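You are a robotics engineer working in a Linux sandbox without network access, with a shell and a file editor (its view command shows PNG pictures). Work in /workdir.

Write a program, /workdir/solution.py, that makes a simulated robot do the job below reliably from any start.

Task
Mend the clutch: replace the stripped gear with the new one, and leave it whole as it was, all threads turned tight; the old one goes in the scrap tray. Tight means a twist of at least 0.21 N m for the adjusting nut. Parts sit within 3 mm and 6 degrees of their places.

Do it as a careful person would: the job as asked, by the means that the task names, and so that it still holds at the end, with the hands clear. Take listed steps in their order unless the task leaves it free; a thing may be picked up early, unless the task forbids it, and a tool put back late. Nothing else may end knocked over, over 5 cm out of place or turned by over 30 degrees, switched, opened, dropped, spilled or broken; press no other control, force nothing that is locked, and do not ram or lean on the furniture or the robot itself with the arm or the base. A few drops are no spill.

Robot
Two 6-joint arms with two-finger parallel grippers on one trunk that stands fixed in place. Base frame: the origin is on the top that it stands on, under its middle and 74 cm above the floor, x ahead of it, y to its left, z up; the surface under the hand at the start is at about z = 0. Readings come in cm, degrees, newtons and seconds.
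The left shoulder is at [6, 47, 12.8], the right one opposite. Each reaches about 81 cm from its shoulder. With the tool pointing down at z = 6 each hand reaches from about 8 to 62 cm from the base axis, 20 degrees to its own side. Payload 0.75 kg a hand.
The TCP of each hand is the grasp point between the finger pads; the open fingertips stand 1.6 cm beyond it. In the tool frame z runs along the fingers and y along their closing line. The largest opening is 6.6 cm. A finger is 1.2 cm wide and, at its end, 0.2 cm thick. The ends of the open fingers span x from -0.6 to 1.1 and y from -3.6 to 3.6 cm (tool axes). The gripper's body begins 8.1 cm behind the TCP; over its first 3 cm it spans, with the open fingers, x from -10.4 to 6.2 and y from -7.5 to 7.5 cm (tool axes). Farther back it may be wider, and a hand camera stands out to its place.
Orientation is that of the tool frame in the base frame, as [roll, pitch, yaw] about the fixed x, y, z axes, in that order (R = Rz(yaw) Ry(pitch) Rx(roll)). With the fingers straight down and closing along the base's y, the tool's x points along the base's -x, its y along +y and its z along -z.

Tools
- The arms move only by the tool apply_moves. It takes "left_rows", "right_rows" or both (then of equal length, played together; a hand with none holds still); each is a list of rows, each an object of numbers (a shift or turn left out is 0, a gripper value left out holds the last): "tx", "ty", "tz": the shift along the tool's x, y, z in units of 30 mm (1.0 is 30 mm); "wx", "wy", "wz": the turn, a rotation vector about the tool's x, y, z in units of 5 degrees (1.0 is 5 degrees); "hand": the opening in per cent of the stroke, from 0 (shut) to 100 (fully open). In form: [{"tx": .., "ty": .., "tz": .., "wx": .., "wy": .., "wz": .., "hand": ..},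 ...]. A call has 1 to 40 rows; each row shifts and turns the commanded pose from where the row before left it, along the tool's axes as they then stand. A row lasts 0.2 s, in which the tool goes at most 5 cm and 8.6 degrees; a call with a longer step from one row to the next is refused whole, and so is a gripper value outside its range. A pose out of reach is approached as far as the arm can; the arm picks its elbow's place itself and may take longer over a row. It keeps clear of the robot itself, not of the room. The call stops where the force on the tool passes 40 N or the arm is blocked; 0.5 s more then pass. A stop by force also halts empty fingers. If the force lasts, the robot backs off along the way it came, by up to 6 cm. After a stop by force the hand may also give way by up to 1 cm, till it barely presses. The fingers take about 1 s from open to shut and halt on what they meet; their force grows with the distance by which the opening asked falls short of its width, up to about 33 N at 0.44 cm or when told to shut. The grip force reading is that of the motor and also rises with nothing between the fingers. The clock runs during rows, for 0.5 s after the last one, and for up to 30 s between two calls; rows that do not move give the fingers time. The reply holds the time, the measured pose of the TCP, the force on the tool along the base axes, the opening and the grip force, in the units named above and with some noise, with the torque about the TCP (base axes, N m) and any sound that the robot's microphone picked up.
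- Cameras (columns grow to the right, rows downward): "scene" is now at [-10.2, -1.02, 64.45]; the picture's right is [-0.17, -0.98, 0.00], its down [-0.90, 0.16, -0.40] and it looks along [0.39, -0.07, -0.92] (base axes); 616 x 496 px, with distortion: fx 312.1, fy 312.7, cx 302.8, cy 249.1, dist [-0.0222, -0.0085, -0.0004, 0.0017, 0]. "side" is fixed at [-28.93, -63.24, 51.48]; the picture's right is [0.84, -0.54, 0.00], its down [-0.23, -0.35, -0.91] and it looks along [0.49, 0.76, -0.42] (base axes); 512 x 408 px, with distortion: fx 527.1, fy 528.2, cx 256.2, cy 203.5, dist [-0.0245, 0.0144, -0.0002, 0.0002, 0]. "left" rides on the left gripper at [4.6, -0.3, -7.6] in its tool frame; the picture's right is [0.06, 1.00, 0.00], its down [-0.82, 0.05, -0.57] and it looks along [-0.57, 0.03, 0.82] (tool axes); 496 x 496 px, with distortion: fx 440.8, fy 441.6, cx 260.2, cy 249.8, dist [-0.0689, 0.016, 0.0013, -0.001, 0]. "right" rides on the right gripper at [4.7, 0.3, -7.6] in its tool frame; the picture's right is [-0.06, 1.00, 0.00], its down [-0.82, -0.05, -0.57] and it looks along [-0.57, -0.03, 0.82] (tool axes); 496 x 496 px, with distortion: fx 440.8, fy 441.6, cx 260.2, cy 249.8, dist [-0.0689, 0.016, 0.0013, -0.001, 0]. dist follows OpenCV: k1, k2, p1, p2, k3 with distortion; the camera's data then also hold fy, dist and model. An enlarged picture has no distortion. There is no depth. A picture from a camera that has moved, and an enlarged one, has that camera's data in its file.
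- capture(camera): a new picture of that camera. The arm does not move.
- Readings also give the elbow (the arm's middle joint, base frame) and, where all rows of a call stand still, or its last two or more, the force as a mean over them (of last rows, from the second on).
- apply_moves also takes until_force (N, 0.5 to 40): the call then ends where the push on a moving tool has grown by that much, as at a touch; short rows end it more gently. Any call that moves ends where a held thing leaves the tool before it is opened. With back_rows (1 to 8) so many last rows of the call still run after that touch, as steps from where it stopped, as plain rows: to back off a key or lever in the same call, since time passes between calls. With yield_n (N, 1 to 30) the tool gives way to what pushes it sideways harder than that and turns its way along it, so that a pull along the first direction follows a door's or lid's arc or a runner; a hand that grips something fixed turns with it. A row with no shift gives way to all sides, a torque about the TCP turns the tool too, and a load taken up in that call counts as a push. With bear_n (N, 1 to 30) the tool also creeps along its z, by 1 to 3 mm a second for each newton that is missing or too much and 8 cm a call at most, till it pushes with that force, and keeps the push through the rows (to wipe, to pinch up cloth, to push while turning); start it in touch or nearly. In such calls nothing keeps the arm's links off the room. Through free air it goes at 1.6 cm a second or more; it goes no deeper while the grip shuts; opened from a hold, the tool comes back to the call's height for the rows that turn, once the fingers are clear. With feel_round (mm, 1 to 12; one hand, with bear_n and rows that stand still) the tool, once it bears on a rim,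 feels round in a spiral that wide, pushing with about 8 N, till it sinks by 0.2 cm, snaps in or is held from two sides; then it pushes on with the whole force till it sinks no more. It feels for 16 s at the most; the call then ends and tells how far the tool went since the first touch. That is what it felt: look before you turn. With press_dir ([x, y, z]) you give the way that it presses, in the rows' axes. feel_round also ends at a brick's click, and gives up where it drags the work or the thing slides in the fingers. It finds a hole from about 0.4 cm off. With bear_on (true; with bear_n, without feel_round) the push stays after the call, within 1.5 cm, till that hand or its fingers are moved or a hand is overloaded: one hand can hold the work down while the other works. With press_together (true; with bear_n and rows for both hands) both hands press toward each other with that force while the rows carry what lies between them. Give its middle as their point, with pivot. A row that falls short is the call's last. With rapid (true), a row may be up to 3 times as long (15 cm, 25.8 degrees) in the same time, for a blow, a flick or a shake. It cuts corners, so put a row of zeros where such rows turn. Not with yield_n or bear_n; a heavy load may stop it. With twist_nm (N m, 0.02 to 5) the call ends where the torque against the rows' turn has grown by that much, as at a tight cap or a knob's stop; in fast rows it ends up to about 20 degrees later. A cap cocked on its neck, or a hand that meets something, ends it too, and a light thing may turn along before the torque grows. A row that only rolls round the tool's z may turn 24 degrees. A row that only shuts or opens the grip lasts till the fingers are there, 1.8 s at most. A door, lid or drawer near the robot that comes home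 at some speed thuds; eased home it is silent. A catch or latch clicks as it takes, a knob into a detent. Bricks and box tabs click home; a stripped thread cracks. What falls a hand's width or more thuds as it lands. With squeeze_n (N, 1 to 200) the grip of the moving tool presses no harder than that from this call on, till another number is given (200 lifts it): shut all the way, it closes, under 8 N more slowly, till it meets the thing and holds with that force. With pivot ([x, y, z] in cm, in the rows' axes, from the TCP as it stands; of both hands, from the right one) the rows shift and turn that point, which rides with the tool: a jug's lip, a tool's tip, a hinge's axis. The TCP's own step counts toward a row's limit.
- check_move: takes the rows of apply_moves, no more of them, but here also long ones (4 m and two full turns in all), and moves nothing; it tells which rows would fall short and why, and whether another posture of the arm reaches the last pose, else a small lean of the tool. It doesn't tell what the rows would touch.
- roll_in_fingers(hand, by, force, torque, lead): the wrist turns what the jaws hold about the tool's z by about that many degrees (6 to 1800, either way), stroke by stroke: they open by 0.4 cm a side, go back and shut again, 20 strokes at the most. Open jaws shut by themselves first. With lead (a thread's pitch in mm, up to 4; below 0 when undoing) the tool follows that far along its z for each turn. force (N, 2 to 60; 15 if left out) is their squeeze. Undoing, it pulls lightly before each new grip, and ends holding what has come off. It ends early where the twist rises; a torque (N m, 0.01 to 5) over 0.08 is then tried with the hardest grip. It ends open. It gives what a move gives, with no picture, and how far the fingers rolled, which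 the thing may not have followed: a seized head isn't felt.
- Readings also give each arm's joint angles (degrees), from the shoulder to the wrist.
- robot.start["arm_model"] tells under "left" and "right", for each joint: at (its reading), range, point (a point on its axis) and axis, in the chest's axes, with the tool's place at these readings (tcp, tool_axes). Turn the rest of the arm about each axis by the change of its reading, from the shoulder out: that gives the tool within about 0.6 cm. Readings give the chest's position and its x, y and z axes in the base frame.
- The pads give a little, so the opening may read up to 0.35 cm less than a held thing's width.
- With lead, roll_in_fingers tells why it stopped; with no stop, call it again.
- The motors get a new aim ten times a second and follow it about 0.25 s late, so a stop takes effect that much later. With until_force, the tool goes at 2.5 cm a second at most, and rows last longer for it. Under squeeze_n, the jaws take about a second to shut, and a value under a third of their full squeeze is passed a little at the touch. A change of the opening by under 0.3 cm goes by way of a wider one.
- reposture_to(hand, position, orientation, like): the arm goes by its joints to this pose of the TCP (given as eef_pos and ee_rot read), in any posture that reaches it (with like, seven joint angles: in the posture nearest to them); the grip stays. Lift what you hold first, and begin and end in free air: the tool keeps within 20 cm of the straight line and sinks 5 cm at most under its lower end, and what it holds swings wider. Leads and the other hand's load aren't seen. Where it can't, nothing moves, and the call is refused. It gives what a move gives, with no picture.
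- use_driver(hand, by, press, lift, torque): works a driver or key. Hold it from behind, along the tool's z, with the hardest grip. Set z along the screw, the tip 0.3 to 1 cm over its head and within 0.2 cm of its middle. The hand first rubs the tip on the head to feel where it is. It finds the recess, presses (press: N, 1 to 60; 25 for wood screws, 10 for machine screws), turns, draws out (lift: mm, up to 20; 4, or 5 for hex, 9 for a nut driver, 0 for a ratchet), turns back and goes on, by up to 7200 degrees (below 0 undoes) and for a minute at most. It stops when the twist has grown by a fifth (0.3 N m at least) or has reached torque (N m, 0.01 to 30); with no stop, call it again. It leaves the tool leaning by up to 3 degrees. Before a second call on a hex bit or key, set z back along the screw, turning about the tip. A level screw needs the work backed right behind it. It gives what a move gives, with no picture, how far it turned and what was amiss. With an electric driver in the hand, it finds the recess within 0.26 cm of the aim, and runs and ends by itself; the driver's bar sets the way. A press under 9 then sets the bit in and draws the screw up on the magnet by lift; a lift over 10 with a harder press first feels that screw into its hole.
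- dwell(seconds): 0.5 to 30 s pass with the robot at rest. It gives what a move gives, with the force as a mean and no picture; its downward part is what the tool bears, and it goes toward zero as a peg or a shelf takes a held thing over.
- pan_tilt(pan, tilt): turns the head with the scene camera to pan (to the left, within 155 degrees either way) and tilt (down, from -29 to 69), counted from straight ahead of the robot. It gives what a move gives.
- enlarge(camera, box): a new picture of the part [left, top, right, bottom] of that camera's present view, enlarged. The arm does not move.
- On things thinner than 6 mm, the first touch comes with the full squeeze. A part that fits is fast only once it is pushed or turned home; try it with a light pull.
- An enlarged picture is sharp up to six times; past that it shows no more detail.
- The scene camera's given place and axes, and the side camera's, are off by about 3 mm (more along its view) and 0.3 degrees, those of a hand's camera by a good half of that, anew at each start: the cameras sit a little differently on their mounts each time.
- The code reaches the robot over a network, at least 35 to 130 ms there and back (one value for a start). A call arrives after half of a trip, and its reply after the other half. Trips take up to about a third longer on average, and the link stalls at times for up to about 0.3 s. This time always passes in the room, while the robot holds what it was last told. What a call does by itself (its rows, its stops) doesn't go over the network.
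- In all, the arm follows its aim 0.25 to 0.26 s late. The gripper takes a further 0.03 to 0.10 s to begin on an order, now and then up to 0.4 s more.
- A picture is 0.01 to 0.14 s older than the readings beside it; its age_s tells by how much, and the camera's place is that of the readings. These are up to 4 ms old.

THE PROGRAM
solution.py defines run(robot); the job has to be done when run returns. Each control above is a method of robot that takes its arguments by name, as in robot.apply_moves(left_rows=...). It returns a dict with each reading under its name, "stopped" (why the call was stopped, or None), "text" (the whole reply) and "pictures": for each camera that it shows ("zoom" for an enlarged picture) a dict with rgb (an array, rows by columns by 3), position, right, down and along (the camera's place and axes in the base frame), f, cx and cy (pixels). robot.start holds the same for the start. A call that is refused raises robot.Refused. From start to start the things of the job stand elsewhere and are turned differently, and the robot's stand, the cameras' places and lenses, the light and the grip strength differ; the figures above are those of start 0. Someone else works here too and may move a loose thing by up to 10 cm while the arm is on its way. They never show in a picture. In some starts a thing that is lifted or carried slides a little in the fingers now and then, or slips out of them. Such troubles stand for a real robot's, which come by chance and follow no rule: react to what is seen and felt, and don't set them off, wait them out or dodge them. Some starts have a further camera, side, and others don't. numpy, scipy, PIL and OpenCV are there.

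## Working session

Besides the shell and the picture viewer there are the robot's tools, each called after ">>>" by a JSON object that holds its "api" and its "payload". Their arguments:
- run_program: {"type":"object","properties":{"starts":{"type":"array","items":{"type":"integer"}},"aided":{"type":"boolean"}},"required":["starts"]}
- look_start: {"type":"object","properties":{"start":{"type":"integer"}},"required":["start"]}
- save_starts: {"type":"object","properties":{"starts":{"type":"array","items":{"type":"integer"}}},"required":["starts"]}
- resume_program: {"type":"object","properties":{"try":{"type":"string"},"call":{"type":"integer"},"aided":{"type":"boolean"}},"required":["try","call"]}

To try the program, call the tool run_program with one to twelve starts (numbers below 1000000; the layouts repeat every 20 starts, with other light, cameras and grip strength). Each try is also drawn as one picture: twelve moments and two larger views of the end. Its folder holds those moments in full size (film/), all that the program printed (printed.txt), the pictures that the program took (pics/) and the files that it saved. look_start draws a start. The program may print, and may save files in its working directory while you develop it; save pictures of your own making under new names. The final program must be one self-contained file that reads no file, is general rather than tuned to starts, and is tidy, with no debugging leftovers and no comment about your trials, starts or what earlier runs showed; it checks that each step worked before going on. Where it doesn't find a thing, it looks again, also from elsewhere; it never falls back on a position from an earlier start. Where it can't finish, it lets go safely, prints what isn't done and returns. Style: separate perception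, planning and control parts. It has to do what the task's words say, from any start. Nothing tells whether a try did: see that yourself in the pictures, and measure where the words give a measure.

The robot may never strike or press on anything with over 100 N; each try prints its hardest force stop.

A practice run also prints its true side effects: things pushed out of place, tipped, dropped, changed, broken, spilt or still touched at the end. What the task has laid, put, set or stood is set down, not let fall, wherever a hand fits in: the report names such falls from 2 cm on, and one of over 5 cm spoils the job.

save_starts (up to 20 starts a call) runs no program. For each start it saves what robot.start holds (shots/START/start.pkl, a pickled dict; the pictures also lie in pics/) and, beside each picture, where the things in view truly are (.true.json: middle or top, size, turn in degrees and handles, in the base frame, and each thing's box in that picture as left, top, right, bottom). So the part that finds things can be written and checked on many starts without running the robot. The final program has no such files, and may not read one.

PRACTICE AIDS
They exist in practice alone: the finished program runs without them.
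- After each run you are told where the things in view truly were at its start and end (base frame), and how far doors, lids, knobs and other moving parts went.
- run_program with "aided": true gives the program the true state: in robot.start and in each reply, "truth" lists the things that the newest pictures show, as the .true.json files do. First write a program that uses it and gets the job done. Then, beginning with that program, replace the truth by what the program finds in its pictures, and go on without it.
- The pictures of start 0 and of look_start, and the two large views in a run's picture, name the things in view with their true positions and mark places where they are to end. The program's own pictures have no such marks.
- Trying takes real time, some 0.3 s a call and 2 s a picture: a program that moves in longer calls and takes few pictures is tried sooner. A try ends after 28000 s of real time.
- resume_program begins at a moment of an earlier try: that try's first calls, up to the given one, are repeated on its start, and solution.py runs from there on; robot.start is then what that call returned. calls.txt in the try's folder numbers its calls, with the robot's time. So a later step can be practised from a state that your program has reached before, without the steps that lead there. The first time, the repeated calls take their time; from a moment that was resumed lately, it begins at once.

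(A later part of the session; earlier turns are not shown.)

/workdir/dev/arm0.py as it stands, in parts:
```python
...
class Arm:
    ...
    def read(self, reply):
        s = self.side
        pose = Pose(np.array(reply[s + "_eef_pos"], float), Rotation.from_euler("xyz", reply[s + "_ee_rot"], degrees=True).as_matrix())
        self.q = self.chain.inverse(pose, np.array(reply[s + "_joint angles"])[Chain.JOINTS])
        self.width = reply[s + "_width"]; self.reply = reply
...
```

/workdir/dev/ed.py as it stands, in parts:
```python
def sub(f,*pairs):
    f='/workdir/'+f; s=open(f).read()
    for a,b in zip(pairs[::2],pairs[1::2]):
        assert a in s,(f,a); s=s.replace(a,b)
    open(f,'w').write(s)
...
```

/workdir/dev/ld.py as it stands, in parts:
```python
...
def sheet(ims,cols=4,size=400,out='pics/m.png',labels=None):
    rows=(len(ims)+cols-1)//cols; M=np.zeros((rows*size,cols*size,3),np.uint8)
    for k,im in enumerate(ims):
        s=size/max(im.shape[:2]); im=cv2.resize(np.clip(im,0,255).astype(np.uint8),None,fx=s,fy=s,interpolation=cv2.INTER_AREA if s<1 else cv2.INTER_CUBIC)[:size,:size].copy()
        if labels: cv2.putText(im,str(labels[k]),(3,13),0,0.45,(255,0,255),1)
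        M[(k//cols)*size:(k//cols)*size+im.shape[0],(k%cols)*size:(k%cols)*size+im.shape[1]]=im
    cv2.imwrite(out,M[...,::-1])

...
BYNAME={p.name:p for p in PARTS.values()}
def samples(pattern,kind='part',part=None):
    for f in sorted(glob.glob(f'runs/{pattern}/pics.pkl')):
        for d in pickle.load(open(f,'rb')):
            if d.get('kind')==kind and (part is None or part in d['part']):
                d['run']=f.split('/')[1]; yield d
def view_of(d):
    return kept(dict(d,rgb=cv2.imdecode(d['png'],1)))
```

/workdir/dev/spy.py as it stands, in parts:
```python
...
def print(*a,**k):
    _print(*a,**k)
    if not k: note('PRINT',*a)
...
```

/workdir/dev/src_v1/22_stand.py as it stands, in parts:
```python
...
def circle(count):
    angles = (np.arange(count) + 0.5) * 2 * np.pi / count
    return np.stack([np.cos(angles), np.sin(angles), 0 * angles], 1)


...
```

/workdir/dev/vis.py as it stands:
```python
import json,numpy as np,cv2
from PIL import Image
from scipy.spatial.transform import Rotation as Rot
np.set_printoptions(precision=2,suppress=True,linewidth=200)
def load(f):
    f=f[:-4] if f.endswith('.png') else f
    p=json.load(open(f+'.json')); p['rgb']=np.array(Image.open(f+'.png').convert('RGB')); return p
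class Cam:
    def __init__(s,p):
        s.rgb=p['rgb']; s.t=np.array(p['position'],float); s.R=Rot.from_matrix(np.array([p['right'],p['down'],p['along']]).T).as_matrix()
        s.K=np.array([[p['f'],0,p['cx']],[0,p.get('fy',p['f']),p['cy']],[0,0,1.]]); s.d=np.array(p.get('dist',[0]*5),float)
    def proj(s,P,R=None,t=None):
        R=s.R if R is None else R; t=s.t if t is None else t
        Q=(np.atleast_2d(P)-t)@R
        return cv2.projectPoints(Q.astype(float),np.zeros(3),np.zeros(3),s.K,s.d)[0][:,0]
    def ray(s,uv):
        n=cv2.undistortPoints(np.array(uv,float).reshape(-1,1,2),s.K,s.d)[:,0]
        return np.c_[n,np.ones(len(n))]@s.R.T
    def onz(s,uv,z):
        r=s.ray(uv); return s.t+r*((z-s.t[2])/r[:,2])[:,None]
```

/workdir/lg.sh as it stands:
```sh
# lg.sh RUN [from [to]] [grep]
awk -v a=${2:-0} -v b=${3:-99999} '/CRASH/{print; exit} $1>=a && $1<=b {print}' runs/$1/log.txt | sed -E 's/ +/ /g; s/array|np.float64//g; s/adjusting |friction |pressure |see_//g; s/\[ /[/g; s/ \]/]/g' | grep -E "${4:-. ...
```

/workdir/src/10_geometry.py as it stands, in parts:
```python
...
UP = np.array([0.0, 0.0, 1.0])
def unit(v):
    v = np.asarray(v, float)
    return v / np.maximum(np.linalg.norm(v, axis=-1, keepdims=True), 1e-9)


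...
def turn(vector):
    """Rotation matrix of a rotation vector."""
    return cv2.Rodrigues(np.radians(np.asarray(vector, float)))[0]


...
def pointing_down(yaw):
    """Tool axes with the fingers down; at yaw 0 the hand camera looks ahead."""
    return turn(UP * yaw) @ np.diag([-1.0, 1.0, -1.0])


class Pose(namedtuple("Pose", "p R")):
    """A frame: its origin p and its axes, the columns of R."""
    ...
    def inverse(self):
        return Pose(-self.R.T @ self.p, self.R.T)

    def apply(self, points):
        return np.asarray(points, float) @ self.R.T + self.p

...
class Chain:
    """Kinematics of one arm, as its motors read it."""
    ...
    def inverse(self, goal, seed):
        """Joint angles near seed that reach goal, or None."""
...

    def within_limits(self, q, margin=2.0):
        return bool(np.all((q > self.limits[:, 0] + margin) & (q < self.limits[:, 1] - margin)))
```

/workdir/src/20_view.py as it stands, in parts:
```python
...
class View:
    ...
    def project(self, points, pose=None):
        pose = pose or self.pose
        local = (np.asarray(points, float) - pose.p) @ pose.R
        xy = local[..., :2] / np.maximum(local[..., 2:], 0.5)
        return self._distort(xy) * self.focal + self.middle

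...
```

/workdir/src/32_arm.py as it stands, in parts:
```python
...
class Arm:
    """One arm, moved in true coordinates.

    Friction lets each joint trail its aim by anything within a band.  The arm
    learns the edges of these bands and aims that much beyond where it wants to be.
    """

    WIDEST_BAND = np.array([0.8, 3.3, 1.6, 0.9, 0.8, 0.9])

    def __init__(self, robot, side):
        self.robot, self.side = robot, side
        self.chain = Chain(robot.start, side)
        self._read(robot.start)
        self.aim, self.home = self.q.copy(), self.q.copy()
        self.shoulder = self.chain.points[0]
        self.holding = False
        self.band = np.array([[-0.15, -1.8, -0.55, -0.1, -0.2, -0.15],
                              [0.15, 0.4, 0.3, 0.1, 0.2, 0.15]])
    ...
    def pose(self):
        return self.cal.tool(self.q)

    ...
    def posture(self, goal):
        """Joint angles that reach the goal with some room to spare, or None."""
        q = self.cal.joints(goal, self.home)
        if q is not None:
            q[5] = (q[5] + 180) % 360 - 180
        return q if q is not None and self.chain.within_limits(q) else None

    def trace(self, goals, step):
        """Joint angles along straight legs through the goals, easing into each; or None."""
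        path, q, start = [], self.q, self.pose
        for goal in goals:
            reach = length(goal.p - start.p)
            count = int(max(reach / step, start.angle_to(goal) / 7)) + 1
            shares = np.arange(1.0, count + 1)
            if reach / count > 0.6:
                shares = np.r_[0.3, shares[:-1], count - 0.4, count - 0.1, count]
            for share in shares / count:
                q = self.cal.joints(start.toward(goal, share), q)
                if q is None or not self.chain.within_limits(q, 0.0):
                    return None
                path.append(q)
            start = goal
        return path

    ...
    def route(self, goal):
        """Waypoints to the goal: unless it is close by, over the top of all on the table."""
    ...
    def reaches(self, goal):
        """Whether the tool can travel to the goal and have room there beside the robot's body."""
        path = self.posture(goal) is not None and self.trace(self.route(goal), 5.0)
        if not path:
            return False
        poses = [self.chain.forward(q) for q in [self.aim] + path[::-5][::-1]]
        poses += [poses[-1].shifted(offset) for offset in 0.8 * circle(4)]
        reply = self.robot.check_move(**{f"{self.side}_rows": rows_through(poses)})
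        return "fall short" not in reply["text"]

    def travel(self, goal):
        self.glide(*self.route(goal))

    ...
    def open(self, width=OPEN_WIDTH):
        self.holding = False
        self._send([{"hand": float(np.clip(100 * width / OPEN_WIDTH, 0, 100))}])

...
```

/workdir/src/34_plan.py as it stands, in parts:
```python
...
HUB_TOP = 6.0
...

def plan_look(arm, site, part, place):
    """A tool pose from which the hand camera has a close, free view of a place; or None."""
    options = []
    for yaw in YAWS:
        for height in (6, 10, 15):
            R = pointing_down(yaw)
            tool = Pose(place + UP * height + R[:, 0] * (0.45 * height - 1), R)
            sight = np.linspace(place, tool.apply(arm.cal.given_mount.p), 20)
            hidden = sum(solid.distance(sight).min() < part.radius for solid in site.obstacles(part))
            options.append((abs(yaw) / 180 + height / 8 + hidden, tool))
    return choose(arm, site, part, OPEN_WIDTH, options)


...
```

>>> {"api": "run_program", "payload": {"starts": [12,14,15,16], "aided": true}}

```text
start 12: the program ran to its end; ended at 126 s after 91 calls; force stops 0; side effects: none; picture: runs/019_start12/film.png
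truly, at the start (base frame, cm): new gear middle [31.3, 11.2, 1.5], turned 36.0 degrees; friction disc middle [24.5, 7.0, 7.6], turned -90.0 degrees; pressure plate middle [24.5, 7.0, 8.5], turned -90.0 degrees; clutch spring middle [24.5, 7.0, 10.1], turned -90.0 degrees; adjusting nut middle [24.5, 7.0, 11.8], turned -90.0 degrees; stripped gear middle [24.5, 7.0, 6.7], turned -90.0 degrees; scrap tray top [25.5, -18.3, 0.4], turned -97.0 degrees; peg board middle [28.4, 27.0, 1.1], turned -91.0 degrees; scrap tray middle [25.5, -18.3, 1.4], turned -97.0 degrees; gearbox stand middle [24.5, 7.0, 6.1], turned -90.0 degrees; clutch leaflet middle [49.4, 5.2, 13.3], turned -91.0 degrees
truly, at the end (base frame, cm): new gear middle [31.3, 11.2, 1.5], turned 36.0 degrees; friction disc middle [24.5, 7.0, 7.6], turned -90.0 degrees; pressure plate middle [24.5, 7.0, 8.5], turned -90.0 degrees; clutch spring middle [24.5, 7.0, 10.1], turned -90.0 degrees; adjusting nut middle [24.5, 7.0, 11.8], turned -90.0 degrees; stripped gear middle [24.5, 7.0, 6.7], turned -90.0 degrees; scrap tray top [25.5, -18.3, 0.4], turned -97.0 degrees; peg board middle [28.4, 27.0, 1.1], turned -91.0 degrees; scrap tray middle [25.5, -18.3, 1.4], turned -97.0 degrees; clutch leaflet middle [49.4, 5.2, 13.3], turned -91.0 degrees; gearbox stand middle [24.5, 7.0, 6.1], turned -90.0 degrees
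new gear: the right hand cannot reach [18.  7. 20.]
new gear: the right hand cannot reach [18.  7. 20.]
new gear: the right hand cannot reach [18.  7. 20.]
new gear: the right hand cannot reach [18.  7. 20.]
new gear: the right hand cannot reach [18.  7. 20.]
new gear: the right hand cannot reach [18.  7. 20.]
new gear: the right hand cannot reach [18.  7. 20.]
new gear: the right hand cannot reach [18.  7. 20.]
new gear: the right hand cannot reach [18.  7. 20.]
new gear: the right hand cannot reach [18.  7. 20.]
Stopped: too many setbacks with the new gear. Not done: find the new gear, take off the adjusting nut, take off the spring, take off the pressure plate, take off the friction disc, scrap the stripped gear, fit the new gear, fit the friction disc, fit the pressure plate, fit the spring, fit and tighten the adjusting nut, check on the stripped gear.

start 14: the program ran to its end; ended at 122 s after 91 calls; force stops 0; side effects: none; picture: runs/019_start14/film.png
truly, at the start (base frame, cm): new gear middle [31.3, 8.0, 1.5], turned 97.0 degrees; friction disc middle [24.5, 7.0, 7.6], turned -90.0 degrees; pressure plate middle [24.5, 7.0, 8.5], turned -90.0 degrees; clutch spring middle [24.5, 7.0, 10.1], turned -90.0 degrees; adjusting nut middle [24.5, 7.0, 11.8], turned -90.0 degrees; stripped gear middle [24.5, 7.0, 6.7], turned -90.0 degrees; scrap tray top [22.2, -12.5, 0.4], turned -53.0 degrees; clutch leaflet middle [50.3, 17.9, 13.3], turned -88.0 degrees; gearbox stand middle [24.5, 7.0, 6.1], turned -90.0 degrees; scrap tray middle [22.2, -12.5, 1.4], turned -53.0 degrees; peg board middle [26.4, 28.3, 1.1], turned -80.0 degrees
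truly, at the end (base frame, cm): new gear middle [31.3, 8.0, 1.5], turned 97.0 degrees; friction disc middle [24.5, 7.0, 7.6], turned -90.0 degrees; pressure plate middle [24.5, 7.0, 8.5], turned -90.0 degrees; clutch spring middle [24.5, 7.0, 10.1], turned -90.0 degrees; adjusting nut middle [24.5, 7.0, 11.8], turned -90.0 degrees; stripped gear middle [24.5, 7.0, 6.7], turned -90.0 degrees; scrap tray top [22.2, -12.5, 0.4], turned -53.0 degrees; peg board middle [26.4, 28.3, 1.1], turned -80.0 degrees; clutch leaflet middle [50.3, 17.9, 13.3], turned -88.0 degrees; scrap tray middle [22.2, -12.5, 1.4], turned -53.0 degrees; gearbox stand middle [24.5, 7.0, 6.1], turned -90.0 degrees
new gear: the right hand cannot reach [18.  7. 20.]
new gear: the right hand cannot reach [18.  7. 20.]
new gear: the right hand cannot reach [18.  7. 20.]
new gear: the right hand cannot reach [18.  7. 20.]
new gear: the right hand cannot reach [18.  7. 20.]
new gear: the right hand cannot reach [18.  7. 20.]
new gear: the right hand cannot reach [18.  7. 20.]
new gear: the right hand cannot reach [18.  7. 20.]
new gear: the right hand cannot reach [18.  7. 20.]
new gear: the right hand cannot reach [18.  7. 20.]
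Stopped: too many setbacks with the new gear. Not done: find the new gear, take off the adjusting nut, take off the spring, take off the pressure plate, take off the friction disc, scrap the stripped gear, fit the new gear, fit the friction disc, fit the pressure plate, fit the spring, fit and tighten the adjusting nut, check on the stripped gear.

start 15: the program ran to its end; ended at 2184 s after 1048 calls; force stops 0; side effects: none; picture: runs/019_start15/film.png
truly, at the start (base frame, cm): new gear middle [19.0, 27.2, 2.4], turned -90.0 degrees; friction disc middle [14.5, 2.0, 7.6], turned -90.0 degrees; pressure plate middle [14.5, 2.0, 8.5], turned -90.0 degrees; clutch spring middle [14.5, 2.0, 10.1], turned -90.0 degrees; adjusting nut middle [14.5, 2.0, 11.8], turned -90.0 degrees; stripped gear middle [14.5, 2.0, 6.7], turned -90.0 degrees; scrap tray top [15.1, -21.5, 0.4], turned -99.0 degrees; clutch leaflet middle [39.9, -1.8, 13.3], turned -92.0 degrees; peg board middle [14.5, 23.0, 1.1], turned -90.0 degrees; gearbox stand middle [14.5, 2.0, 6.1], turned -90.0 degrees; scrap tray middle [15.1, -21.5, 1.4], turned -99.0 degrees
truly, at the end (base frame, cm): new gear middle [14.5, 2.0, 6.7], turned -90.0 degrees; friction disc middle [14.5, 2.0, 7.7], turned -90.0 degrees; pressure plate middle [14.5, 2.0, 8.5], turned -90.0 degrees; clutch spring middle [14.6, 1.9, 10.1], turned -90.0 degrees; adjusting nut middle [1.6, 1.4, 0.7], turned 53.0 degrees; stripped gear middle [15.0, -20.9, 1.1], turned -90.0 degrees; scrap tray top [15.1, -21.5, 0.4], turned -99.0 degrees; scrap tray middle [15.1, -21.5, 1.4], turned -99.0 degrees; peg board middle [14.5, 23.0, 1.1], turned -90.0 degrees
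adjusting nut: it slipped out of the fingers
adjusting nut: it is not to be found
adjusting nut: it is not to be found
adjusting nut: it is not to be found
adjusting nut: it is not to be found
adjusting nut: it is not to be found
adjusting nut: it is not to be found
adjusting nut: it is not to be found
adjusting nut: it is not to be found
adjusting nut: it is not to be found
Stopped: too many setbacks with the adjusting nut. Not done: fit and tighten the adjusting nut, check on the stripped gear.

start 16: the program ran to its end; ended at 1275 s after 701 calls; force stops 0; side effects: none; picture: runs/019_start16/film.png
truly, at the start (base frame, cm): new gear middle [38.2, 24.3, 0.7], turned -11.0 degrees; friction disc middle [24.5, -3.0, 7.6], turned -90.0 degrees; pressure plate middle [24.5, -3.0, 8.5], turned -90.0 degrees; clutch spring middle [24.5, -3.0, 10.1], turned -90.0 degrees; adjusting nut middle [24.5, -3.0, 11.8], turned -90.0 degrees; stripped gear middle [24.5, -3.0, 6.7], turned -90.0 degrees; scrap tray top [21.8, -23.0, 0.4], turned -89.0 degrees; scrap tray middle [21.8, -23.0, 1.4], turned -89.0 degrees; clutch leaflet middle [49.7, -3.9, 13.3], turned -93.0 degrees; peg board middle [24.5, 18.0, 1.1], turned -90.0 degrees; gearbox stand middle [24.5, -3.0, 6.1], turned -90.0 degrees
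truly, at the end (base frame, cm): new gear middle [24.3, -3.2, 6.7], turned -10.0 degrees; friction disc middle [24.3, -3.3, 7.6], turned -88.0 degrees; pressure plate middle [24.3, -3.2, 8.5], turned -86.0 degrees; clutch spring middle [24.3, -3.2, 10.1], turned -89.0 degrees; adjusting nut middle [24.3, -3.2, 11.8], turned 175.0 degrees; stripped gear middle [21.4, -22.7, 1.1], turned -88.0 degrees; scrap tray top [21.8, -23.0, 0.4], turned -89.0 degrees; scrap tray middle [21.8, -23.0, 1.4], turned -89.0 degrees; peg board middle [24.5, 18.0, 1.1], turned -90.0 degrees
adjusting nut: it slipped out of the fingers
adjusting nut: it slipped out of the fingers
pressure plate: it slipped out of the fingers
friction disc: it slipped out of the fingers
The clutch is mended, its nut is tight and the stripped gear is in the tray.
```

```bash
cd /workdir && cat > dev/f1.py <<'E'
exec(open('dev/ld.py').read())
st=pickle.load(open('shots/12/start.pkl','rb'))
ch=Chain(st,'right'); print(ch.limits.T, ch.points[0])
q0=np.array(st['right_joint angles'])[Chain.JOINTS]
for lean in (0,-5,5,15):
  out=[]
  for z in (2,8,12,14,15,16,18,20,22,24):
    best=None;q=q0
    for r in np.arange(40,70,.25):
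        w=unit([18.5,54,0]); R=turn(np.cross(w,UP)*lean)@pointing_down(0)
        qq=ch.inverse(Pose(np.r_[ch.points[0][:2],z]+w*r,R),q)
        if qq is None or not ch.within_limits(qq,0): break
        q=qq;best=r
    out.append((z,float(best),int(q[2]),int(q[4])))
  print(lean,out)
print(st['right_eef_pos'],st['left_eef_pos'])
E
python3 dev/f1.py; grep -h "^ *[0-9]* *[0-9]* cal" runs/01[5-9]*/log.txt | awk 'NR%3==0' | sed -E 's/ +/ /g' | cut -c1-90 | head -30
```

```text
[[-175. -104.    2. -175. -105. -175.]
 [ 175.   70.  178.  175.  126.  175.]] [  6.01 -47.01   8.02]
0 [(2, 59.75, 19, 94), (8, 58.5, 19, 100), (12, 57.25, 20, 103), (14, 56.75, 14, 108), (15, 56.25, 18, 107), (16, 55.75, 20, 107), (18, 55.0, 18, 111), (20, 54.0, 19, 112), (22, 53.0, 17, 115), (24, 51.75, 20, 116)]
-5 [(2, 58.0, 19, 99), (8, 56.75, 20, 104), (12, 55.75, 13, 112), (14, 55.0, 16, 112), (15, 54.5, 19, 112), (16, 54.25, 14, 115), (18, 53.25, 19, 115), (20, 52.25, 20, 117), (22, 51.25, 19, 119), (24, 50.25, 13, 124)]
5 [(2, 61.5, 19, 89), (8, 60.25, 19, 95), (12, 59.0, 21, 98), (14, 58.5, 15, 103), (15, 58.0, 19, 102), (16, 57.75, 13, 106), (18, 56.75, 18, 105), (20, 55.75, 19, 107), (22, 54.75, 18, 110), (24, 53.5, 20, 111)]
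15 [(2, 65.0, 19, 78), (8, 64.0, 12, 88), (12, 62.75, 18, 89), (14, 62.0, 20, 90), (15, 61.75, 16, 93), (16, 61.25, 19, 92), (18, 60.5, 17, 95), (20, 59.5, 19, 96), (22, 58.5, 18, 99), (24, 57.5, 14, 103)]
[34.05, -9.89, 25.4] [30.19, 18.46, 25.49]
 11 33 cal 5 True [ 0.67 0.14 -0.46 -2.54 -0.47 2.2 -0.54 0.35 -0.36 0.05 -0.23 0.18]
 18 59 cal 5 True [-0.87 -0.97 0.49 3.48 1.03 -6.18 0.73 0.32 0.09 -0.23 -0.05 0.27]
 11 32 cal 5 True [-0.21 -0.3 0.61 2.16 -1.94 1.3 -0.12 -0.1 0.05 -0.11 -0.04 -0.13]
 18 58 cal 5 True [-0.69 -0.52 1.16 2.53 1.42 -0.51 0.89 0.2 0.21 0.01 0.05 0.1 ]
 11 32 cal 5 True [ 0.51 -0.26 0.83 -0.15 1.51 1.23 1.12 0.14 0.27 -0.08 0.04 0.2 ]
 18 58 cal 5 True [ 1.83 0.16 0.74 -2.15 0.69 2.11 1.26 -0.18 0.38 -0.22 0.15 -0.1 ]
 11 33 cal 4 True [ 0.33 -0.34 -0.41 0.17 0.49 1.1 0.26 -0.01 -0.17 -0.31 -0.13 0.08]
 20 62 cal 4 True [-0.02 -0.05 -0.42 0.35 0.47 3.84 -0.05 -0. -0.04 0.31 -0.11 -0.49]
 11 32 cal 5 True [-0.11 -0.31 0.82 1.1 1.71 1.44 1.07 0.02 0.19 -0.13 -0.02 0.09]
 18 58 cal 5 True [ 0.56 -0.57 0.89 -0.28 3.09 1.85 1.59 -0.06 0.3 0.06 0.08 -0.22]
 11 31 cal 5 True [ 1.87 1.07 0.02 -6.55 -0.88 1.97 -0.36 0.57 0.12 -0.2 -0.01 0.04]
 18 57 cal 5 True [-1.33 0.16 -0.01 3.92 0.06 -1.18 -0.16 0.36 0. 0.09 0.13 -0.02]
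 11 29 cal 5 True [-1.46 -0.7 0.54 1.27 2.28 1.44 0.33 0.11 0.07 0.01 -0.04 -0.15]
 18 55 cal 5 True [ 2.05 -0.24 0.11 -0.61 -2.05 1.01 1.1 0.22 -0.02 -0.2 -0.11 0.07]
 11 32 cal 5 True [-0.98 -0.68 0.13 5.37 -1.24 0.86 -0.11 -0.42 -0.02 -0.06 0.14 0.18]
 18 57 cal 5 True [-0.69 -0.56 0.12 1.89 -0.67 2.1 -0.32 -0.07 -0.03 0.12 -0. -0.28]
 11 32 cal 5 True [ 1.27 0.6 0.4 -2.83 -0.46 0.98 0.22 0.09 0.16 0.16 -0.27 -0.33]
 18 58 cal 5 True [ 0.97 -0.22 0.66 -1.7 0.81 1.31 0.73 -0.18 0.27 -0.21 0.04 0.01]
 11 29 cal 4 True [ 1.37 0.06 0.21 -0.76 -2.36 1.73 0.29 -0.13 0.04 0.19 0.05 -0.16]
 20 59 cal 4 True [-0.51 0.09 0.12 -0.29 0.21 0.02 -0.25 -0.08 0.13 -0.03 0.03 0.21]
 11 31 cal 5 True [ 0.23 0.71 -0.1 1.41 0.02 -0.52 0.66 -0.62 0.15 -0.18 0.24 0.35]
 18 57 cal 5 True [-0.27 0.34 -0.49 -0.11 -0.02 -0.99 -0.35 -0.44 0.03 -0.15 -0.13 -0.01]
 13 35 cal 4 True [ 0.7 -0.25 0.18 -0.07 1.03 -0.47 1.22 0.05 -0.16 0.01 -0.01 -0.04]
 22 64 cal 4 True [-1.8 -0.15 -0.06 3.42 -0.83 -4.2 -0.49 0.25 0.07 -0.13 -0.01 0.02]
 11 32 cal 5 True [ 0.8 -0.36 0.66 1.19 1.86 1.28 2.04 -0.35 0.09 -0.28 0.03 0.29]
 18 58 cal 5 True [-0.48 -0.54 0.66 -0.14 3.27 1.78 0.98 -0.4 0.18 0.03 -0.04 -0.16]
 11 32 cal 5 True [ 1.89 0.68 0.52 -2.71 -0.68 0.76 0.78 0.38 0.26 -0.11 0.09 -0.08]
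 18 57 cal 5 True [ 0.45 -0.29 0.69 -1.68 0.89 1.92 0.35 0.1 0.19 -0.15 0.15 0.15]
 11 33 cal 5 True [ 0.01 -0.11 -0.05 1.98 -1.55 0.52 -0.38 -0.57 -0.11 -0.12 -0.04 -0.13]
 18 57 cal 4 True [-1.58 -0.53 1.24 2.53 1.31 -0.38 -0.16 -0.2 0.24 0. 0.05 0.12]
```

```bash
cd /workdir && python3 - <<'E'
exec(open('dev/ed.py').read())
sub('src/10_geometry.py','def within_limits(self, q, margin=2.0):','def within_limits(self, q, margin=0.0):')
sub('src/32_arm.py','''    WIDEST_BAND = np.array([0.8, 3.3, 1.6, 0.9, 0.8, 0.9])
''','''    WIDEST_BAND = np.array([0.8, 3.3, 1.6, 0.9, 0.8, 0.9])
    SPARE_RANGE = np.array([2, 2, 28, 2, 2, 2])
''','self.chain.within_limits(q) else','self.chain.within_limits(q, self.SPARE_RANGE) else','within_limits(q, 0.0)','within_limits(q)',
'''        path = self.posture(goal) is not None and self.trace(self.route(goal), 5.0)
''','''        route = self.route(goal)
        path = all(self.posture(pose) is not None for pose in route[-2:]) and self.trace(route, 5.0)
''')
sub('src/34_plan.py','''def plan_look(''','''def plan_overview(arm, site, yaw, height, back):
    """A tool pose to see the whole stand from; it leans if the arm is too short otherwise."""
    middle, R = site.stand.p + UP * HUB_TOP, pointing_down(yaw)
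    tool = Pose(UP * (height - HUB_TOP) + R[:, 0] * back, R)
    hinge = unit(np.cross(middle - arm.shoulder, UP))
    options = [Pose(middle, turn(hinge * lean)) @ tool for lean in range(0, 17, 4)]
    return next((pose for pose in options if arm.posture(pose) is not None), options[-1])


def plan_look(''')
sub('src/36_job.py','''        R = pointing_down(yaw)
        self.arm.travel(Pose(self.site.stand.p + UP * height + R[:, 0] * back, R))
''','''        self.arm.travel(plan_overview(self.arm, self.site, yaw, height, back))
''')
E
sh mk.sh e12; sh lg.sh 019_start16 0 9999 'INJECT|PRINT|loose|WRING|SQUINT|stand' | cut -c1-140
```

```text
 29 76 loose new gear [37.43 24.67 0.] axis [-0. 0. 1.] ERR [-0.77 0.37 0.] tilt 0
 38 96 SQUINT -0.01
 158 298 stand (([24.27, -3.17, 0.]), (2.9)) ([24.3, -3.2, 6.1], -88.0, 0)
 168 316 INJECT [18.92 -2.54 16.02]
 170 322 PRINT nut: it slipped out of the fingers
 177 338 loose nut [19.46 -2.18 1.4] axis [-0. -0. 1.] ERR [-0.04 0.02 0.] tilt 0
 188 361 INJECT [17.71 -2.15 16.]
 190 367 PRINT nut: it slipped out of the fingers
 197 379 loose nut [19.61 -1.48 1.4] axis [-0. -0. 1.] ERR [0.01 0.02 0.] tilt 0
 219 422 loose nut [16.12 -2.12 0.] axis [0. -0. 1.] ERR [-0.08 -0.12 0.] tilt 0
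 244 467 loose spring [31.95 5.7 -0.] axis [-0. -0. 1.] ERR [-0.25 0.2 -0.] tilt 0
 260 501 INJECT [13.69 4.27 11.84]
 262 506 PRINT plate: it slipped out of the fingers
 269 515 loose plate [13.4 4.4 -0.] axis [0. -0. 1.] ERR [-0.2 -0.1 -0.] tilt 0
 290 542 loose plate [13.48 4.29 -0.] axis [0. 0. 1.] ERR [-0.22 -0.11 -0.] tilt 0
 314 587 loose disc [24.35 16.12 0.8] axis [-0. -0. 1.] ERR [-0.55 0.12 -0.05] tilt 0
 345 648 loose stripped gear [21.77 -22.69 0.4] axis [-0. 0. 1.] ERR [0.37 0.01 0.] tilt 0
 350 663 loose new gear [37.42 24.66 0.] axis [0. -0. 1.] ERR [-0.78 0.36 0.] tilt 0
 382 724 loose disc [24.37 16.11 0.8] axis [-0. -0. 1.] ERR [-0.53 0.11 -0.05] tilt 0
 395 747 INJECT [24.47 -3.3 15.69]
 397 752 PRINT disc: it slipped out of the fingers
 434 819 loose plate [13.5 4.29 0.] axis [-0. 0. 1.] ERR [-0.2 -0.11 0.] tilt 0
 460 867 loose spring [31.93 5.69 -0.] axis [-0. 0. 1.] ERR [-0.27 0.19 -0.] tilt 0
 489 920 loose nut [16.11 -2.12 0.] axis [0. -0. 1.] ERR [-0.09 -0.12 0.] tilt 0
 520 971 SQUINT -0.01
 690 1244 WRING 0.3233198275055446 0.04035920181098493
 695 1251 stand (([24.26, -3.22, 0.]), (2.8)) ([24.3, -3.2, 6.1], -88.0, 0)
 699 1267 loose stripped gear [21.77 -22.7 0.4] axis [-0. 0. 1.] ERR [0.37 -0. 0.] tilt 0
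 701 1275 PRINT The clutch is mended, its nut is tight and the stripped gear is in the tray.
```

>>> {"api": "run_program", "payload": {"starts": [12,14,17,18,19], "aided": true}}

```text
start 12: the program ran to its end; ended at 1098 s after 550 calls; force stops 0; side effects: none; picture: runs/020_start12/film.png
truly, at the start (base frame, cm): new gear middle [31.3, 11.2, 1.5], turned 36.0 degrees; friction disc middle [24.5, 7.0, 7.6], turned -90.0 degrees; pressure plate middle [24.5, 7.0, 8.5], turned -90.0 degrees; clutch spring middle [24.5, 7.0, 10.1], turned -90.0 degrees; adjusting nut middle [24.5, 7.0, 11.8], turned -90.0 degrees; stripped gear middle [24.5, 7.0, 6.7], turned -90.0 degrees; scrap tray top [25.5, -18.3, 0.4], turned -97.0 degrees; peg board middle [28.4, 27.0, 1.1], turned -91.0 degrees; scrap tray middle [25.5, -18.3, 1.4], turned -97.0 degrees; gearbox stand middle [24.5, 7.0, 6.1], turned -90.0 degrees; clutch leaflet middle [49.4, 5.2, 13.3], turned -91.0 degrees
truly, at the end (base frame, cm): new gear middle [24.5, 7.0, 6.7], turned 93.0 degrees; friction disc middle [24.5, 7.0, 7.7], turned -92.0 degrees; pressure plate middle [17.3, 2.3, 1.3], turned -91.0 degrees; clutch spring middle [16.4, 5.2, 1.0], turned 60.0 degrees; adjusting nut middle [15.4, 13.4, 0.7], turned 55.0 degrees; stripped gear middle [25.7, -18.3, 1.1], turned -120.0 degrees; scrap tray top [25.5, -18.2, 0.4], turned -97.0 degrees; peg board middle [28.4, 27.0, 1.1], turned -91.0 degrees; scrap tray middle [25.5, -18.2, 1.4], turned -97.0 degrees; gearbox stand middle [24.5, 7.0, 6.1], turned -90.0 degrees; clutch leaflet middle [49.4, 5.2, 13.3], turned -91.0 degrees
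stripped gear: the fingers did not get round it
stripped gear: the fingers did not get round it
stripped gear: the fingers did not get round it
pressure plate: it slipped out of the fingers
pressure plate: the fingers did not get round it
pressure plate: the fingers did not get round it
pressure plate: it is no longer where it was
pressure plate: the fingers did not get round it
pressure plate: it is no longer where it was
pressure plate: the fingers did not get round it
pressure plate: the fingers did not get round it
pressure plate: it is no longer where it was
pressure plate: it is no longer where it was
Stopped: too many setbacks with the pressure plate. Not done: fit the pressure plate, fit the spring, fit and tighten the adjusting nut, check on the stripped gear.

start 14: the program ran to its end; ended at 1287 s after 723 calls; force stops 0; side effects: none; picture: runs/020_start14/film.png
truly, at the start (base frame, cm): new gear middle [31.3, 8.0, 1.5], turned 97.0 degrees; friction disc middle [24.5, 7.0, 7.6], turned -90.0 degrees; pressure plate middle [24.5, 7.0, 8.5], turned -90.0 degrees; clutch spring middle [24.5, 7.0, 10.1], turned -90.0 degrees; adjusting nut middle [24.5, 7.0, 11.8], turned -90.0 degrees; stripped gear middle [24.5, 7.0, 6.7], turned -90.0 degrees; scrap tray top [22.2, -12.5, 0.4], turned -53.0 degrees; clutch leaflet middle [50.3, 17.9, 13.3], turned -88.0 degrees; gearbox stand middle [24.5, 7.0, 6.1], turned -90.0 degrees; scrap tray middle [22.2, -12.5, 1.4], turned -53.0 degrees; peg board middle [26.4, 28.3, 1.1], turned -80.0 degrees
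truly, at the end (base frame, cm): new gear middle [24.5, 7.1, 6.7], turned -75.0 degrees; friction disc middle [24.6, 7.0, 7.6], turned -90.0 degrees; pressure plate middle [24.5, 7.0, 8.5], turned -90.0 degrees; clutch spring middle [24.5, 7.0, 10.1], turned -96.0 degrees; adjusting nut middle [24.5, 7.1, 11.8], turned -84.0 degrees; stripped gear middle [22.1, -12.3, 1.1], turned -120.0 degrees; scrap tray top [22.2, -12.4, 0.4], turned -53.0 degrees; peg board middle [26.4, 28.3, 1.1], turned -80.0 degrees; clutch leaflet middle [50.3, 17.9, 13.3], turned -88.0 degrees; scrap tray middle [22.2, -12.4, 1.4], turned -53.0 degrees; gearbox stand middle [24.5, 7.1, 6.1], turned -90.0 degrees
friction disc: it slipped out of the fingers
stripped gear: the fingers did not get round it
new gear: it slipped out of the fingers
new gear: it slipped out of the fingers
The clutch is mended, its nut is tight and the stripped gear is in the tray.

start 17: the program ran to its end; ended at 1098 s after 618 calls; force stops 0; side effects: none; picture: runs/020_start17/film.png
truly, at the start (base frame, cm): new gear middle [15.1, 12.3, 2.1], turned 30.0 degrees; friction disc middle [14.5, 7.0, 7.6], turned -90.0 degrees; pressure plate middle [14.5, 7.0, 8.5], turned -90.0 degrees; clutch spring middle [14.5, 7.0, 10.1], turned -90.0 degrees; adjusting nut middle [14.5, 7.0, 11.8], turned -90.0 degrees; stripped gear middle [14.5, 7.0, 6.7], turned -90.0 degrees; scrap tray top [13.5, -13.7, 0.4], turned -94.0 degrees; clutch leaflet middle [40.1, 10.9, 13.3], turned -93.0 degrees; gearbox stand middle [14.5, 7.0, 6.1], turned -90.0 degrees; peg board middle [17.0, 28.3, 1.1], turned -100.0 degrees; scrap tray middle [13.5, -13.7, 1.4], turned -94.0 degrees
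truly, at the end (base frame, cm): new gear middle [14.4, 7.0, 6.7], turned -16.0 degrees; friction disc middle [14.5, 7.0, 7.6], turned -92.0 degrees; pressure plate middle [14.4, 7.0, 8.5], turned -91.0 degrees; clutch spring middle [14.4, 7.0, 10.1], turned -92.0 degrees; adjusting nut middle [14.4, 7.0, 11.8], turned -17.0 degrees; stripped gear middle [13.9, -13.6, 1.1], turned -90.0 degrees; scrap tray top [13.5, -13.7, 0.4], turned -94.0 degrees; peg board middle [17.0, 28.3, 1.1], turned -100.0 degrees; clutch leaflet middle [40.1, 10.9, 13.3], turned -93.0 degrees; scrap tray middle [13.5, -13.7, 1.4], turned -94.0 degrees
The clutch is mended, its nut is tight and the stripped gear is in the tray.

start 18: the program ran to its end; ended at 1071 s after 592 calls; force stops 0; side effects: none; picture: runs/020_start18/film.png
truly, at the start (base frame, cm): new gear middle [14.5, 13.4, 2.1], turned 56.0 degrees; friction disc middle [14.5, 7.0, 7.6], turned -90.0 degrees; pressure plate middle [14.5, 7.0, 8.5], turned -90.0 degrees; clutch spring middle [14.5, 7.0, 10.1], turned -90.0 degrees; adjusting nut middle [14.5, 7.0, 11.8], turned -90.0 degrees; stripped gear middle [14.5, 7.0, 6.7], turned -90.0 degrees; scrap tray top [21.4, -16.0, 0.4], turned -97.0 degrees; clutch leaflet middle [40.2, 8.5, 13.3], turned -87.0 degrees; scrap tray middle [21.4, -16.0, 1.4], turned -97.0 degrees; gearbox stand middle [14.5, 7.0, 6.1], turned -90.0 degrees; peg board middle [14.5, 28.0, 1.1], turned -90.0 degrees
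truly, at the end (base frame, cm): new gear middle [14.9, 7.3, 6.7], turned -2.0 degrees; friction disc middle [14.9, 7.3, 7.6], turned -86.0 degrees; pressure plate middle [14.9, 7.4, 8.5], turned -87.0 degrees; clutch spring middle [14.8, 7.4, 10.1], turned -86.0 degrees; adjusting nut middle [14.9, 7.4, 11.8], turned -171.0 degrees; stripped gear middle [21.1, -16.0, 1.1], turned -41.0 degrees; scrap tray top [21.4, -16.0, 0.4], turned -97.0 degrees; peg board middle [14.5, 28.0, 1.1], turned -90.0 degrees; scrap tray middle [21.4, -16.0, 1.4], turned -97.0 degrees; clutch leaflet middle [40.2, 8.5, 13.3], turned -87.0 degrees
The clutch is mended, its nut is tight and the stripped gear is in the tray.

start 19: the program ran to its end; ended at 563 s after 299 calls; force stops 0; side effects: none; picture: runs/020_start19/film.png
truly, at the start (base frame, cm): new gear middle [11.4, 13.0, 2.1], turned 0.0 degrees; friction disc middle [14.5, 7.0, 7.6], turned -90.0 degrees; pressure plate middle [14.5, 7.0, 8.5], turned -90.0 degrees; clutch spring middle [14.5, 7.0, 10.1], turned -90.0 degrees; adjusting nut middle [14.5, 7.0, 11.8], turned -90.0 degrees; stripped gear middle [14.5, 7.0, 6.7], turned -90.0 degrees; scrap tray top [17.4, -16.6, 0.4], turned -95.0 degrees; peg board middle [14.6, 27.9, 1.1], turned -85.0 degrees; clutch leaflet middle [41.8, 6.7, 13.3], turned -90.0 degrees; gearbox stand middle [14.5, 7.0, 6.1], turned -90.0 degrees
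truly, at the end (base frame, cm): new gear middle [11.4, 13.0, 2.1], turned 0.0 degrees; friction disc middle [14.5, 7.1, 7.7], turned -90.0 degrees; pressure plate middle [14.5, 7.1, 8.5], turned -90.0 degrees; clutch spring middle [31.1, 7.8, 0.7], turned -94.0 degrees; adjusting nut middle [22.9, 5.5, 0.7], turned 119.0 degrees; stripped gear middle [14.5, 7.1, 6.7], turned -90.0 degrees; scrap tray top [17.4, -16.6, 0.4], turned -95.0 degrees; peg board middle [14.6, 27.9, 1.1], turned -85.0 degrees; scrap tray middle [17.4, -16.6, 1.4], turned -95.0 degrees; clutch leaflet middle [41.8, 6.7, 13.3], turned -90.0 degrees
spring: it slipped out of the fingers
spring: it is no longer where it was
spring: it is no longer where it was
spring: it is no longer where it was
spring: it is no longer where it was
spring: it is no longer where it was
spring: it is no longer where it was
spring: it is no longer where it was
spring: it is no longer where it was
spring: it is no longer where it was
Stopped: too many setbacks with the spring. Not done: take off the spring, take off the pressure plate, take off the friction disc, scrap the stripped gear, fit the new gear, fit the friction disc, fit the pressure plate, fit the spring, fit and tighten the adjusting nut, check on the stripped gear.
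```

```bash
cd /workdir; sh lg.sh 020_start12 0 9999 'stripped|settle|INJECT' | sed -n 1,40p | cut -c1-150 | tail -24; echo; sh lg.sh 020_start12 440 510 | grep -v -E 'spot|wait' | cut -c1-160 | tail -22; echo;  sh lg.sh 020_start19 190 235 | grep -v -E 'wait' | cut -c1-160 | tail -16
```

```text
 274 543 settle 5 [0.05 -0.14 -0.46]
 274 543 PRINT stripped gear: the fingers did not get round it
 278 549 TAKE stripped gear
 280 553 see on_shaft stripped gear [24.28 7.03 6.] lean [-0.01 -0.01] moved [0.02 0.01 0.] ERR [-0.22 0.03 0.] tilt 0
 283 560 see approach stripped gear [24.19 7.04 6.02] lean [-0.01 -0.01] moved [-0.09 0.01 0.01] ERR [-0.31 0.04 0.02] tilt 0
 285 563 PRINT stripped gear: the fingers did not get round it
 289 569 TAKE stripped gear
 291 573 see on_shaft stripped gear [24.28 7. 6.] lean [0. -0.01] moved [0.02 0. 0.] ERR [-0.22 0. 0.] tilt 0
 294 580 see approach stripped gear [24.17 7.01 6.01] lean [-0. -0.01] moved [-0.11 0.01 0.01] ERR [-0.33 0.01 0.01] tilt 0
 296 583 PRINT stripped gear: the fingers did not get round it
 300 589 TAKE stripped gear
 302 593 see on_shaft stripped gear [24.27 7.02 6.] lean [-0. -0.01] moved [0.02 0. 0.] ERR [-0.23 0.02 0.] tilt 0
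 305 600 see approach stripped gear [24.2 7.04 6.02] lean [-0.01 0.] moved [-0.07 0.02 0.01] ERR [-0.3 0.04 0.02] tilt 0
 313 614 settle 5 [-0.04 -0.05 -0.32]
 318 625 SCRAP stripped gear
 322 632 see held stripped gear [25.24 -18.58 5.74] lean [-0.21 -1.03] moved [0.04 -0.03 0.02] ERR [-0.37 -0.19 -0.06] tilt 1
 325 635 see held stripped gear [25.16 -18.72 2.01] lean [-0.15 -0.14] moved [-0.01 0. 0.01] ERR [-0.44 -0.12 0.01] tilt 0
 334 648 spot stripped gear 1.57 [25.32 -18.55 0.4] [25.7, -18.3, 1.1]
 334 648 loose stripped gear [25.32 -18.55 0.41] axis [-0. -0. 1.] ERR [-0.38 -0.25 0.01] tilt 0
 352 692 settle 5 [-0.02 0.08 -0.3]
 396 771 settle 7 [-0. -0. -0.07]
 416 810 INJECT [18.32 2.78 15.91]
 511 1011 settle 5 [0.09 0.19 -0.48]
 549 1089 PRINT Stopped: too many setbacks with the plate. Not done: fit the plate, fit the spring, fit and tighten the nut, check on the stripped gea

 441 859 see approach plate [17.03 2.34 1.08] lean [21.22 -2.16] moved [0. -0.15 -0.28] ERR [-0.04 0.02 -0.78] tilt 19
 445 866 PRINT plate: the fingers did not get round it
 449 871 TAKE plate
 452 879 loose plate [16.98 2.51 1.48] axis [0.21 -0.13 -0.97] ERR [-0.19 0.13 -0.4] tilt 19
 455 891 see approach plate [17.07 2.36 1.07] lean [18.7 -4.8] moved [0.09 -0.15 -0.41] ERR [-0.03 0.01 -0.79] tilt 19
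 459 897 PRINT plate: the fingers did not get round it
 463 903 TAKE plate
 466 911 loose plate [17.05 2.46 1.37] axis [0.13 0.02 -0.99] ERR [-0.18 0.17 -0.53] tilt 19
 469 921 see approach plate None TRUE [17.3, 2.3, 1.3] tilt 19
 469 921 PRINT plate: it is no longer where it was
 473 927 TAKE plate
 476 935 loose plate [17.01 2.5 1.44] axis [0.17 -0.09 -0.98] ERR [-0.19 0.15 -0.45] tilt 19
 479 945 see approach plate [17.01 2.32 1.08] lean [21.18 0.78] moved [0.01 -0.19 -0.36] ERR [-0.06 0.02 -0.78] tilt 19
 483 951 PRINT plate: the fingers did not get round it
 487 957 TAKE plate
 490 965 loose plate [17.01 2.48 1.44] axis [0.16 -0.03 -0.99] ERR [-0.19 0.16 -0.45] tilt 19
 493 974 see approach plate None TRUE [17.3, 2.3, 1.3] tilt 19
 493 974 PRINT plate: it is no longer where it was
 497 980 TAKE plate
 500 988 loose plate [17.06 2.47 1.39] axis [0.14 -0.01 -0.99] ERR [-0.15 0.17 -0.5] tilt 19
 503 996 see approach plate [17.76 2.05 1.02] lean [7.52 6.78] moved [0.69 -0.42 -0.37] ERR [0.53 -0.17 -0.87] tilt 19

 211 376 spot spring 0.97 [30.33 8.14 -0.] [31.1, 7.8, 0.7]
 211 376 loose spring [29.6 8.2 0.75] axis [1. -0.09 -0.] ERR [-0.5 0.31 0.05] tilt 90
 214 385 see approach spring None TRUE [31.1, 7.8, 0.7] tilt 90
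 214 385 PRINT spring: it is no longer where it was
 218 391 TAKE spring
 221 397 spot spring 1.36 [30.51 8.05 0.] [31.1, 7.8, 0.7]
 221 397 spot spring 1.33 [30.52 8.2 0.] [31.1, 7.8, 0.7]
 221 397 loose spring [29.71 8.27 0.75] axis [0.99 -0.12 0.] ERR [-0.39 0.35 0.05] tilt 90
 224 406 see approach spring None TRUE [31.1, 7.8, 0.7] tilt 90
 224 406 PRINT spring: it is no longer where it was
 228 412 TAKE spring
 231 418 spot spring 1.42 [30.51 8.07 0.] [31.1, 7.8, 0.7]
 231 418 spot spring 1.26 [30.44 8.23 -0.] [31.1, 7.8, 0.7]
 231 418 loose spring [29.71 8.26 0.75] axis [0.99 -0.1 0.] ERR [-0.39 0.36 0.05] tilt 90
 234 426 see approach spring None TRUE [31.1, 7.8, 0.7] tilt 90
 234 426 PRINT spring: it is no longer where it was
```

```bash
cd /workdir && cat > dev/sh.py <<'E'
# python3 dev/sh.py RUN:n[:kind] ...  -> pics/m.png with guess (red) / result (cyan) overlays
exec(open('dev/ld.py').read())
ims=[];L=[]
def draw(im,v,part,pose,col):
    for z in (0,part.height):
        for p in v.project(pose.apply(part.radius*circle(30)+z*UP)): cv2.circle(im,tuple(int(k) for k in p),1,col,-1)
for a in sys.argv[1:]:
    r,n,*k=a.split(':')
    d=[d for d in pickle.load(open(f'runs/{r}/pics.pkl','rb')) if d.get('n')==int(n) and 'png' in d][-1]
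    v=view_of(d); im=v.rgb.clip(0,255).astype(np.uint8).copy()
    if 'part' in d:
        if d.get('guess'): draw(im,v,BYNAME[d['part']],Pose(*d['guess']),(255,0,0))
        if d.get('got'): draw(im,v,BYNAME[d['part']],Pose(*d['got']),(0,255,255))
    ims.append(im);L.append(a+' cam %s'%v.pose.p.round())
sheet(ims,min(len(ims),3),430,labels=L)
E
python3 dev/sh.py 020_start12:283 020_start12:452 020_start12:455 020_start19:221 020_start19:224 020_start12:322; grep -A3 -E "^ +28[3-5]" runs/020_start12/calls.txt | cut -c1-200 | head; python3 - <<'E'
exec(open('dev/ld.py').read())
for d in samples('020_start12','move'):
    if 281<=d['n']<=285 or 305<=d['n']<=314: print(d['n'],d['who'],d['path'][-1],d['q1']-d['path'][-1],d['F'],d['band'][:,1:3].T.ravel())
E
```

```text
281 glide [ 74.89  42.92  49.34 -11.37  81.09  43.62] [ 0.09  0.31 -0.5  -0.24  0.19  0.35] [-2.  -5.5 -1.3] [-1.5  -0.09 -0.35  0.06]
284 glide [ 74.71  44.14  51.31 -11.43  77.9   43.83] [ 0.05 -0.16 -0.94 -0.19 -0.06  0.23] [1.3 3.4 1.4] [-1.54 -0.21 -0.29  0.26]
306 glide [ 74.94  43.04  49.65 -11.39  80.67  43.72] [-0.02 -0.12 -0.55  0.09  0.48  0.03] [-0.7 -5.2 -1. ] [-1.76 -0.36 -0.39  0.97]
307 glide [ 74.7   44.17  51.25 -11.43  77.93  43.81] [ 0.08 -0.56  0.33 -0.16 -0.17  0.29] [-2.1 -8.9 -2.8] [-1.75 -0.31 -0.32  1.19]
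308 nudge [ 74.77  44.    51.59 -11.65  77.61  44.11] [-0.08 -0.41 -0.85  0.18  0.64 -0.16] [ -2.7 -11.6  -2.1] [-1.75 -0.31 -0.32  1.19]
309 glide [ 74.7   44.17  51.25 -11.43  77.93  43.81] [-0.03 -0.52  0.48 -0.01 -0.23  0.18] [-2.2 -9.3 -2.6] [-1.75 -0.31 -0.32  1.19]
310 nudge [ 74.67  43.91  51.73 -11.37  77.46  44.  ] [-0.11 -0.14 -0.57  0.03  0.32 -0.1 ] [-1.8 -5.2 -1. ] [-1.75 -0.31 -0.32  1.19]
311 nudge [ 74.56  44.2   51.16 -11.06  78.    43.9 ] [-0.08 -0.27 -0.29  0.08  0.28 -0.11] [ -2.8 -10.2  -2.4] [-1.75 -0.31 -0.32  1.19]
312 nudge [ 74.48  44.35  50.87 -10.83  78.28  43.78] [-0.01 -0.36  0.08 -0.02 -0.13 -0.02] [2.4 7.7 1.6] [-1.75 -0.31 -0.32  1.19]
314 glide [ 74.44  43.55  48.51 -10.84  80.9   43.34] [ 0.03  0.34  0.03  0.05 -0.13  0.14] [-0.8 -2.3 -2.1] [-1.75 -0.31 -0.32  1.19]
```

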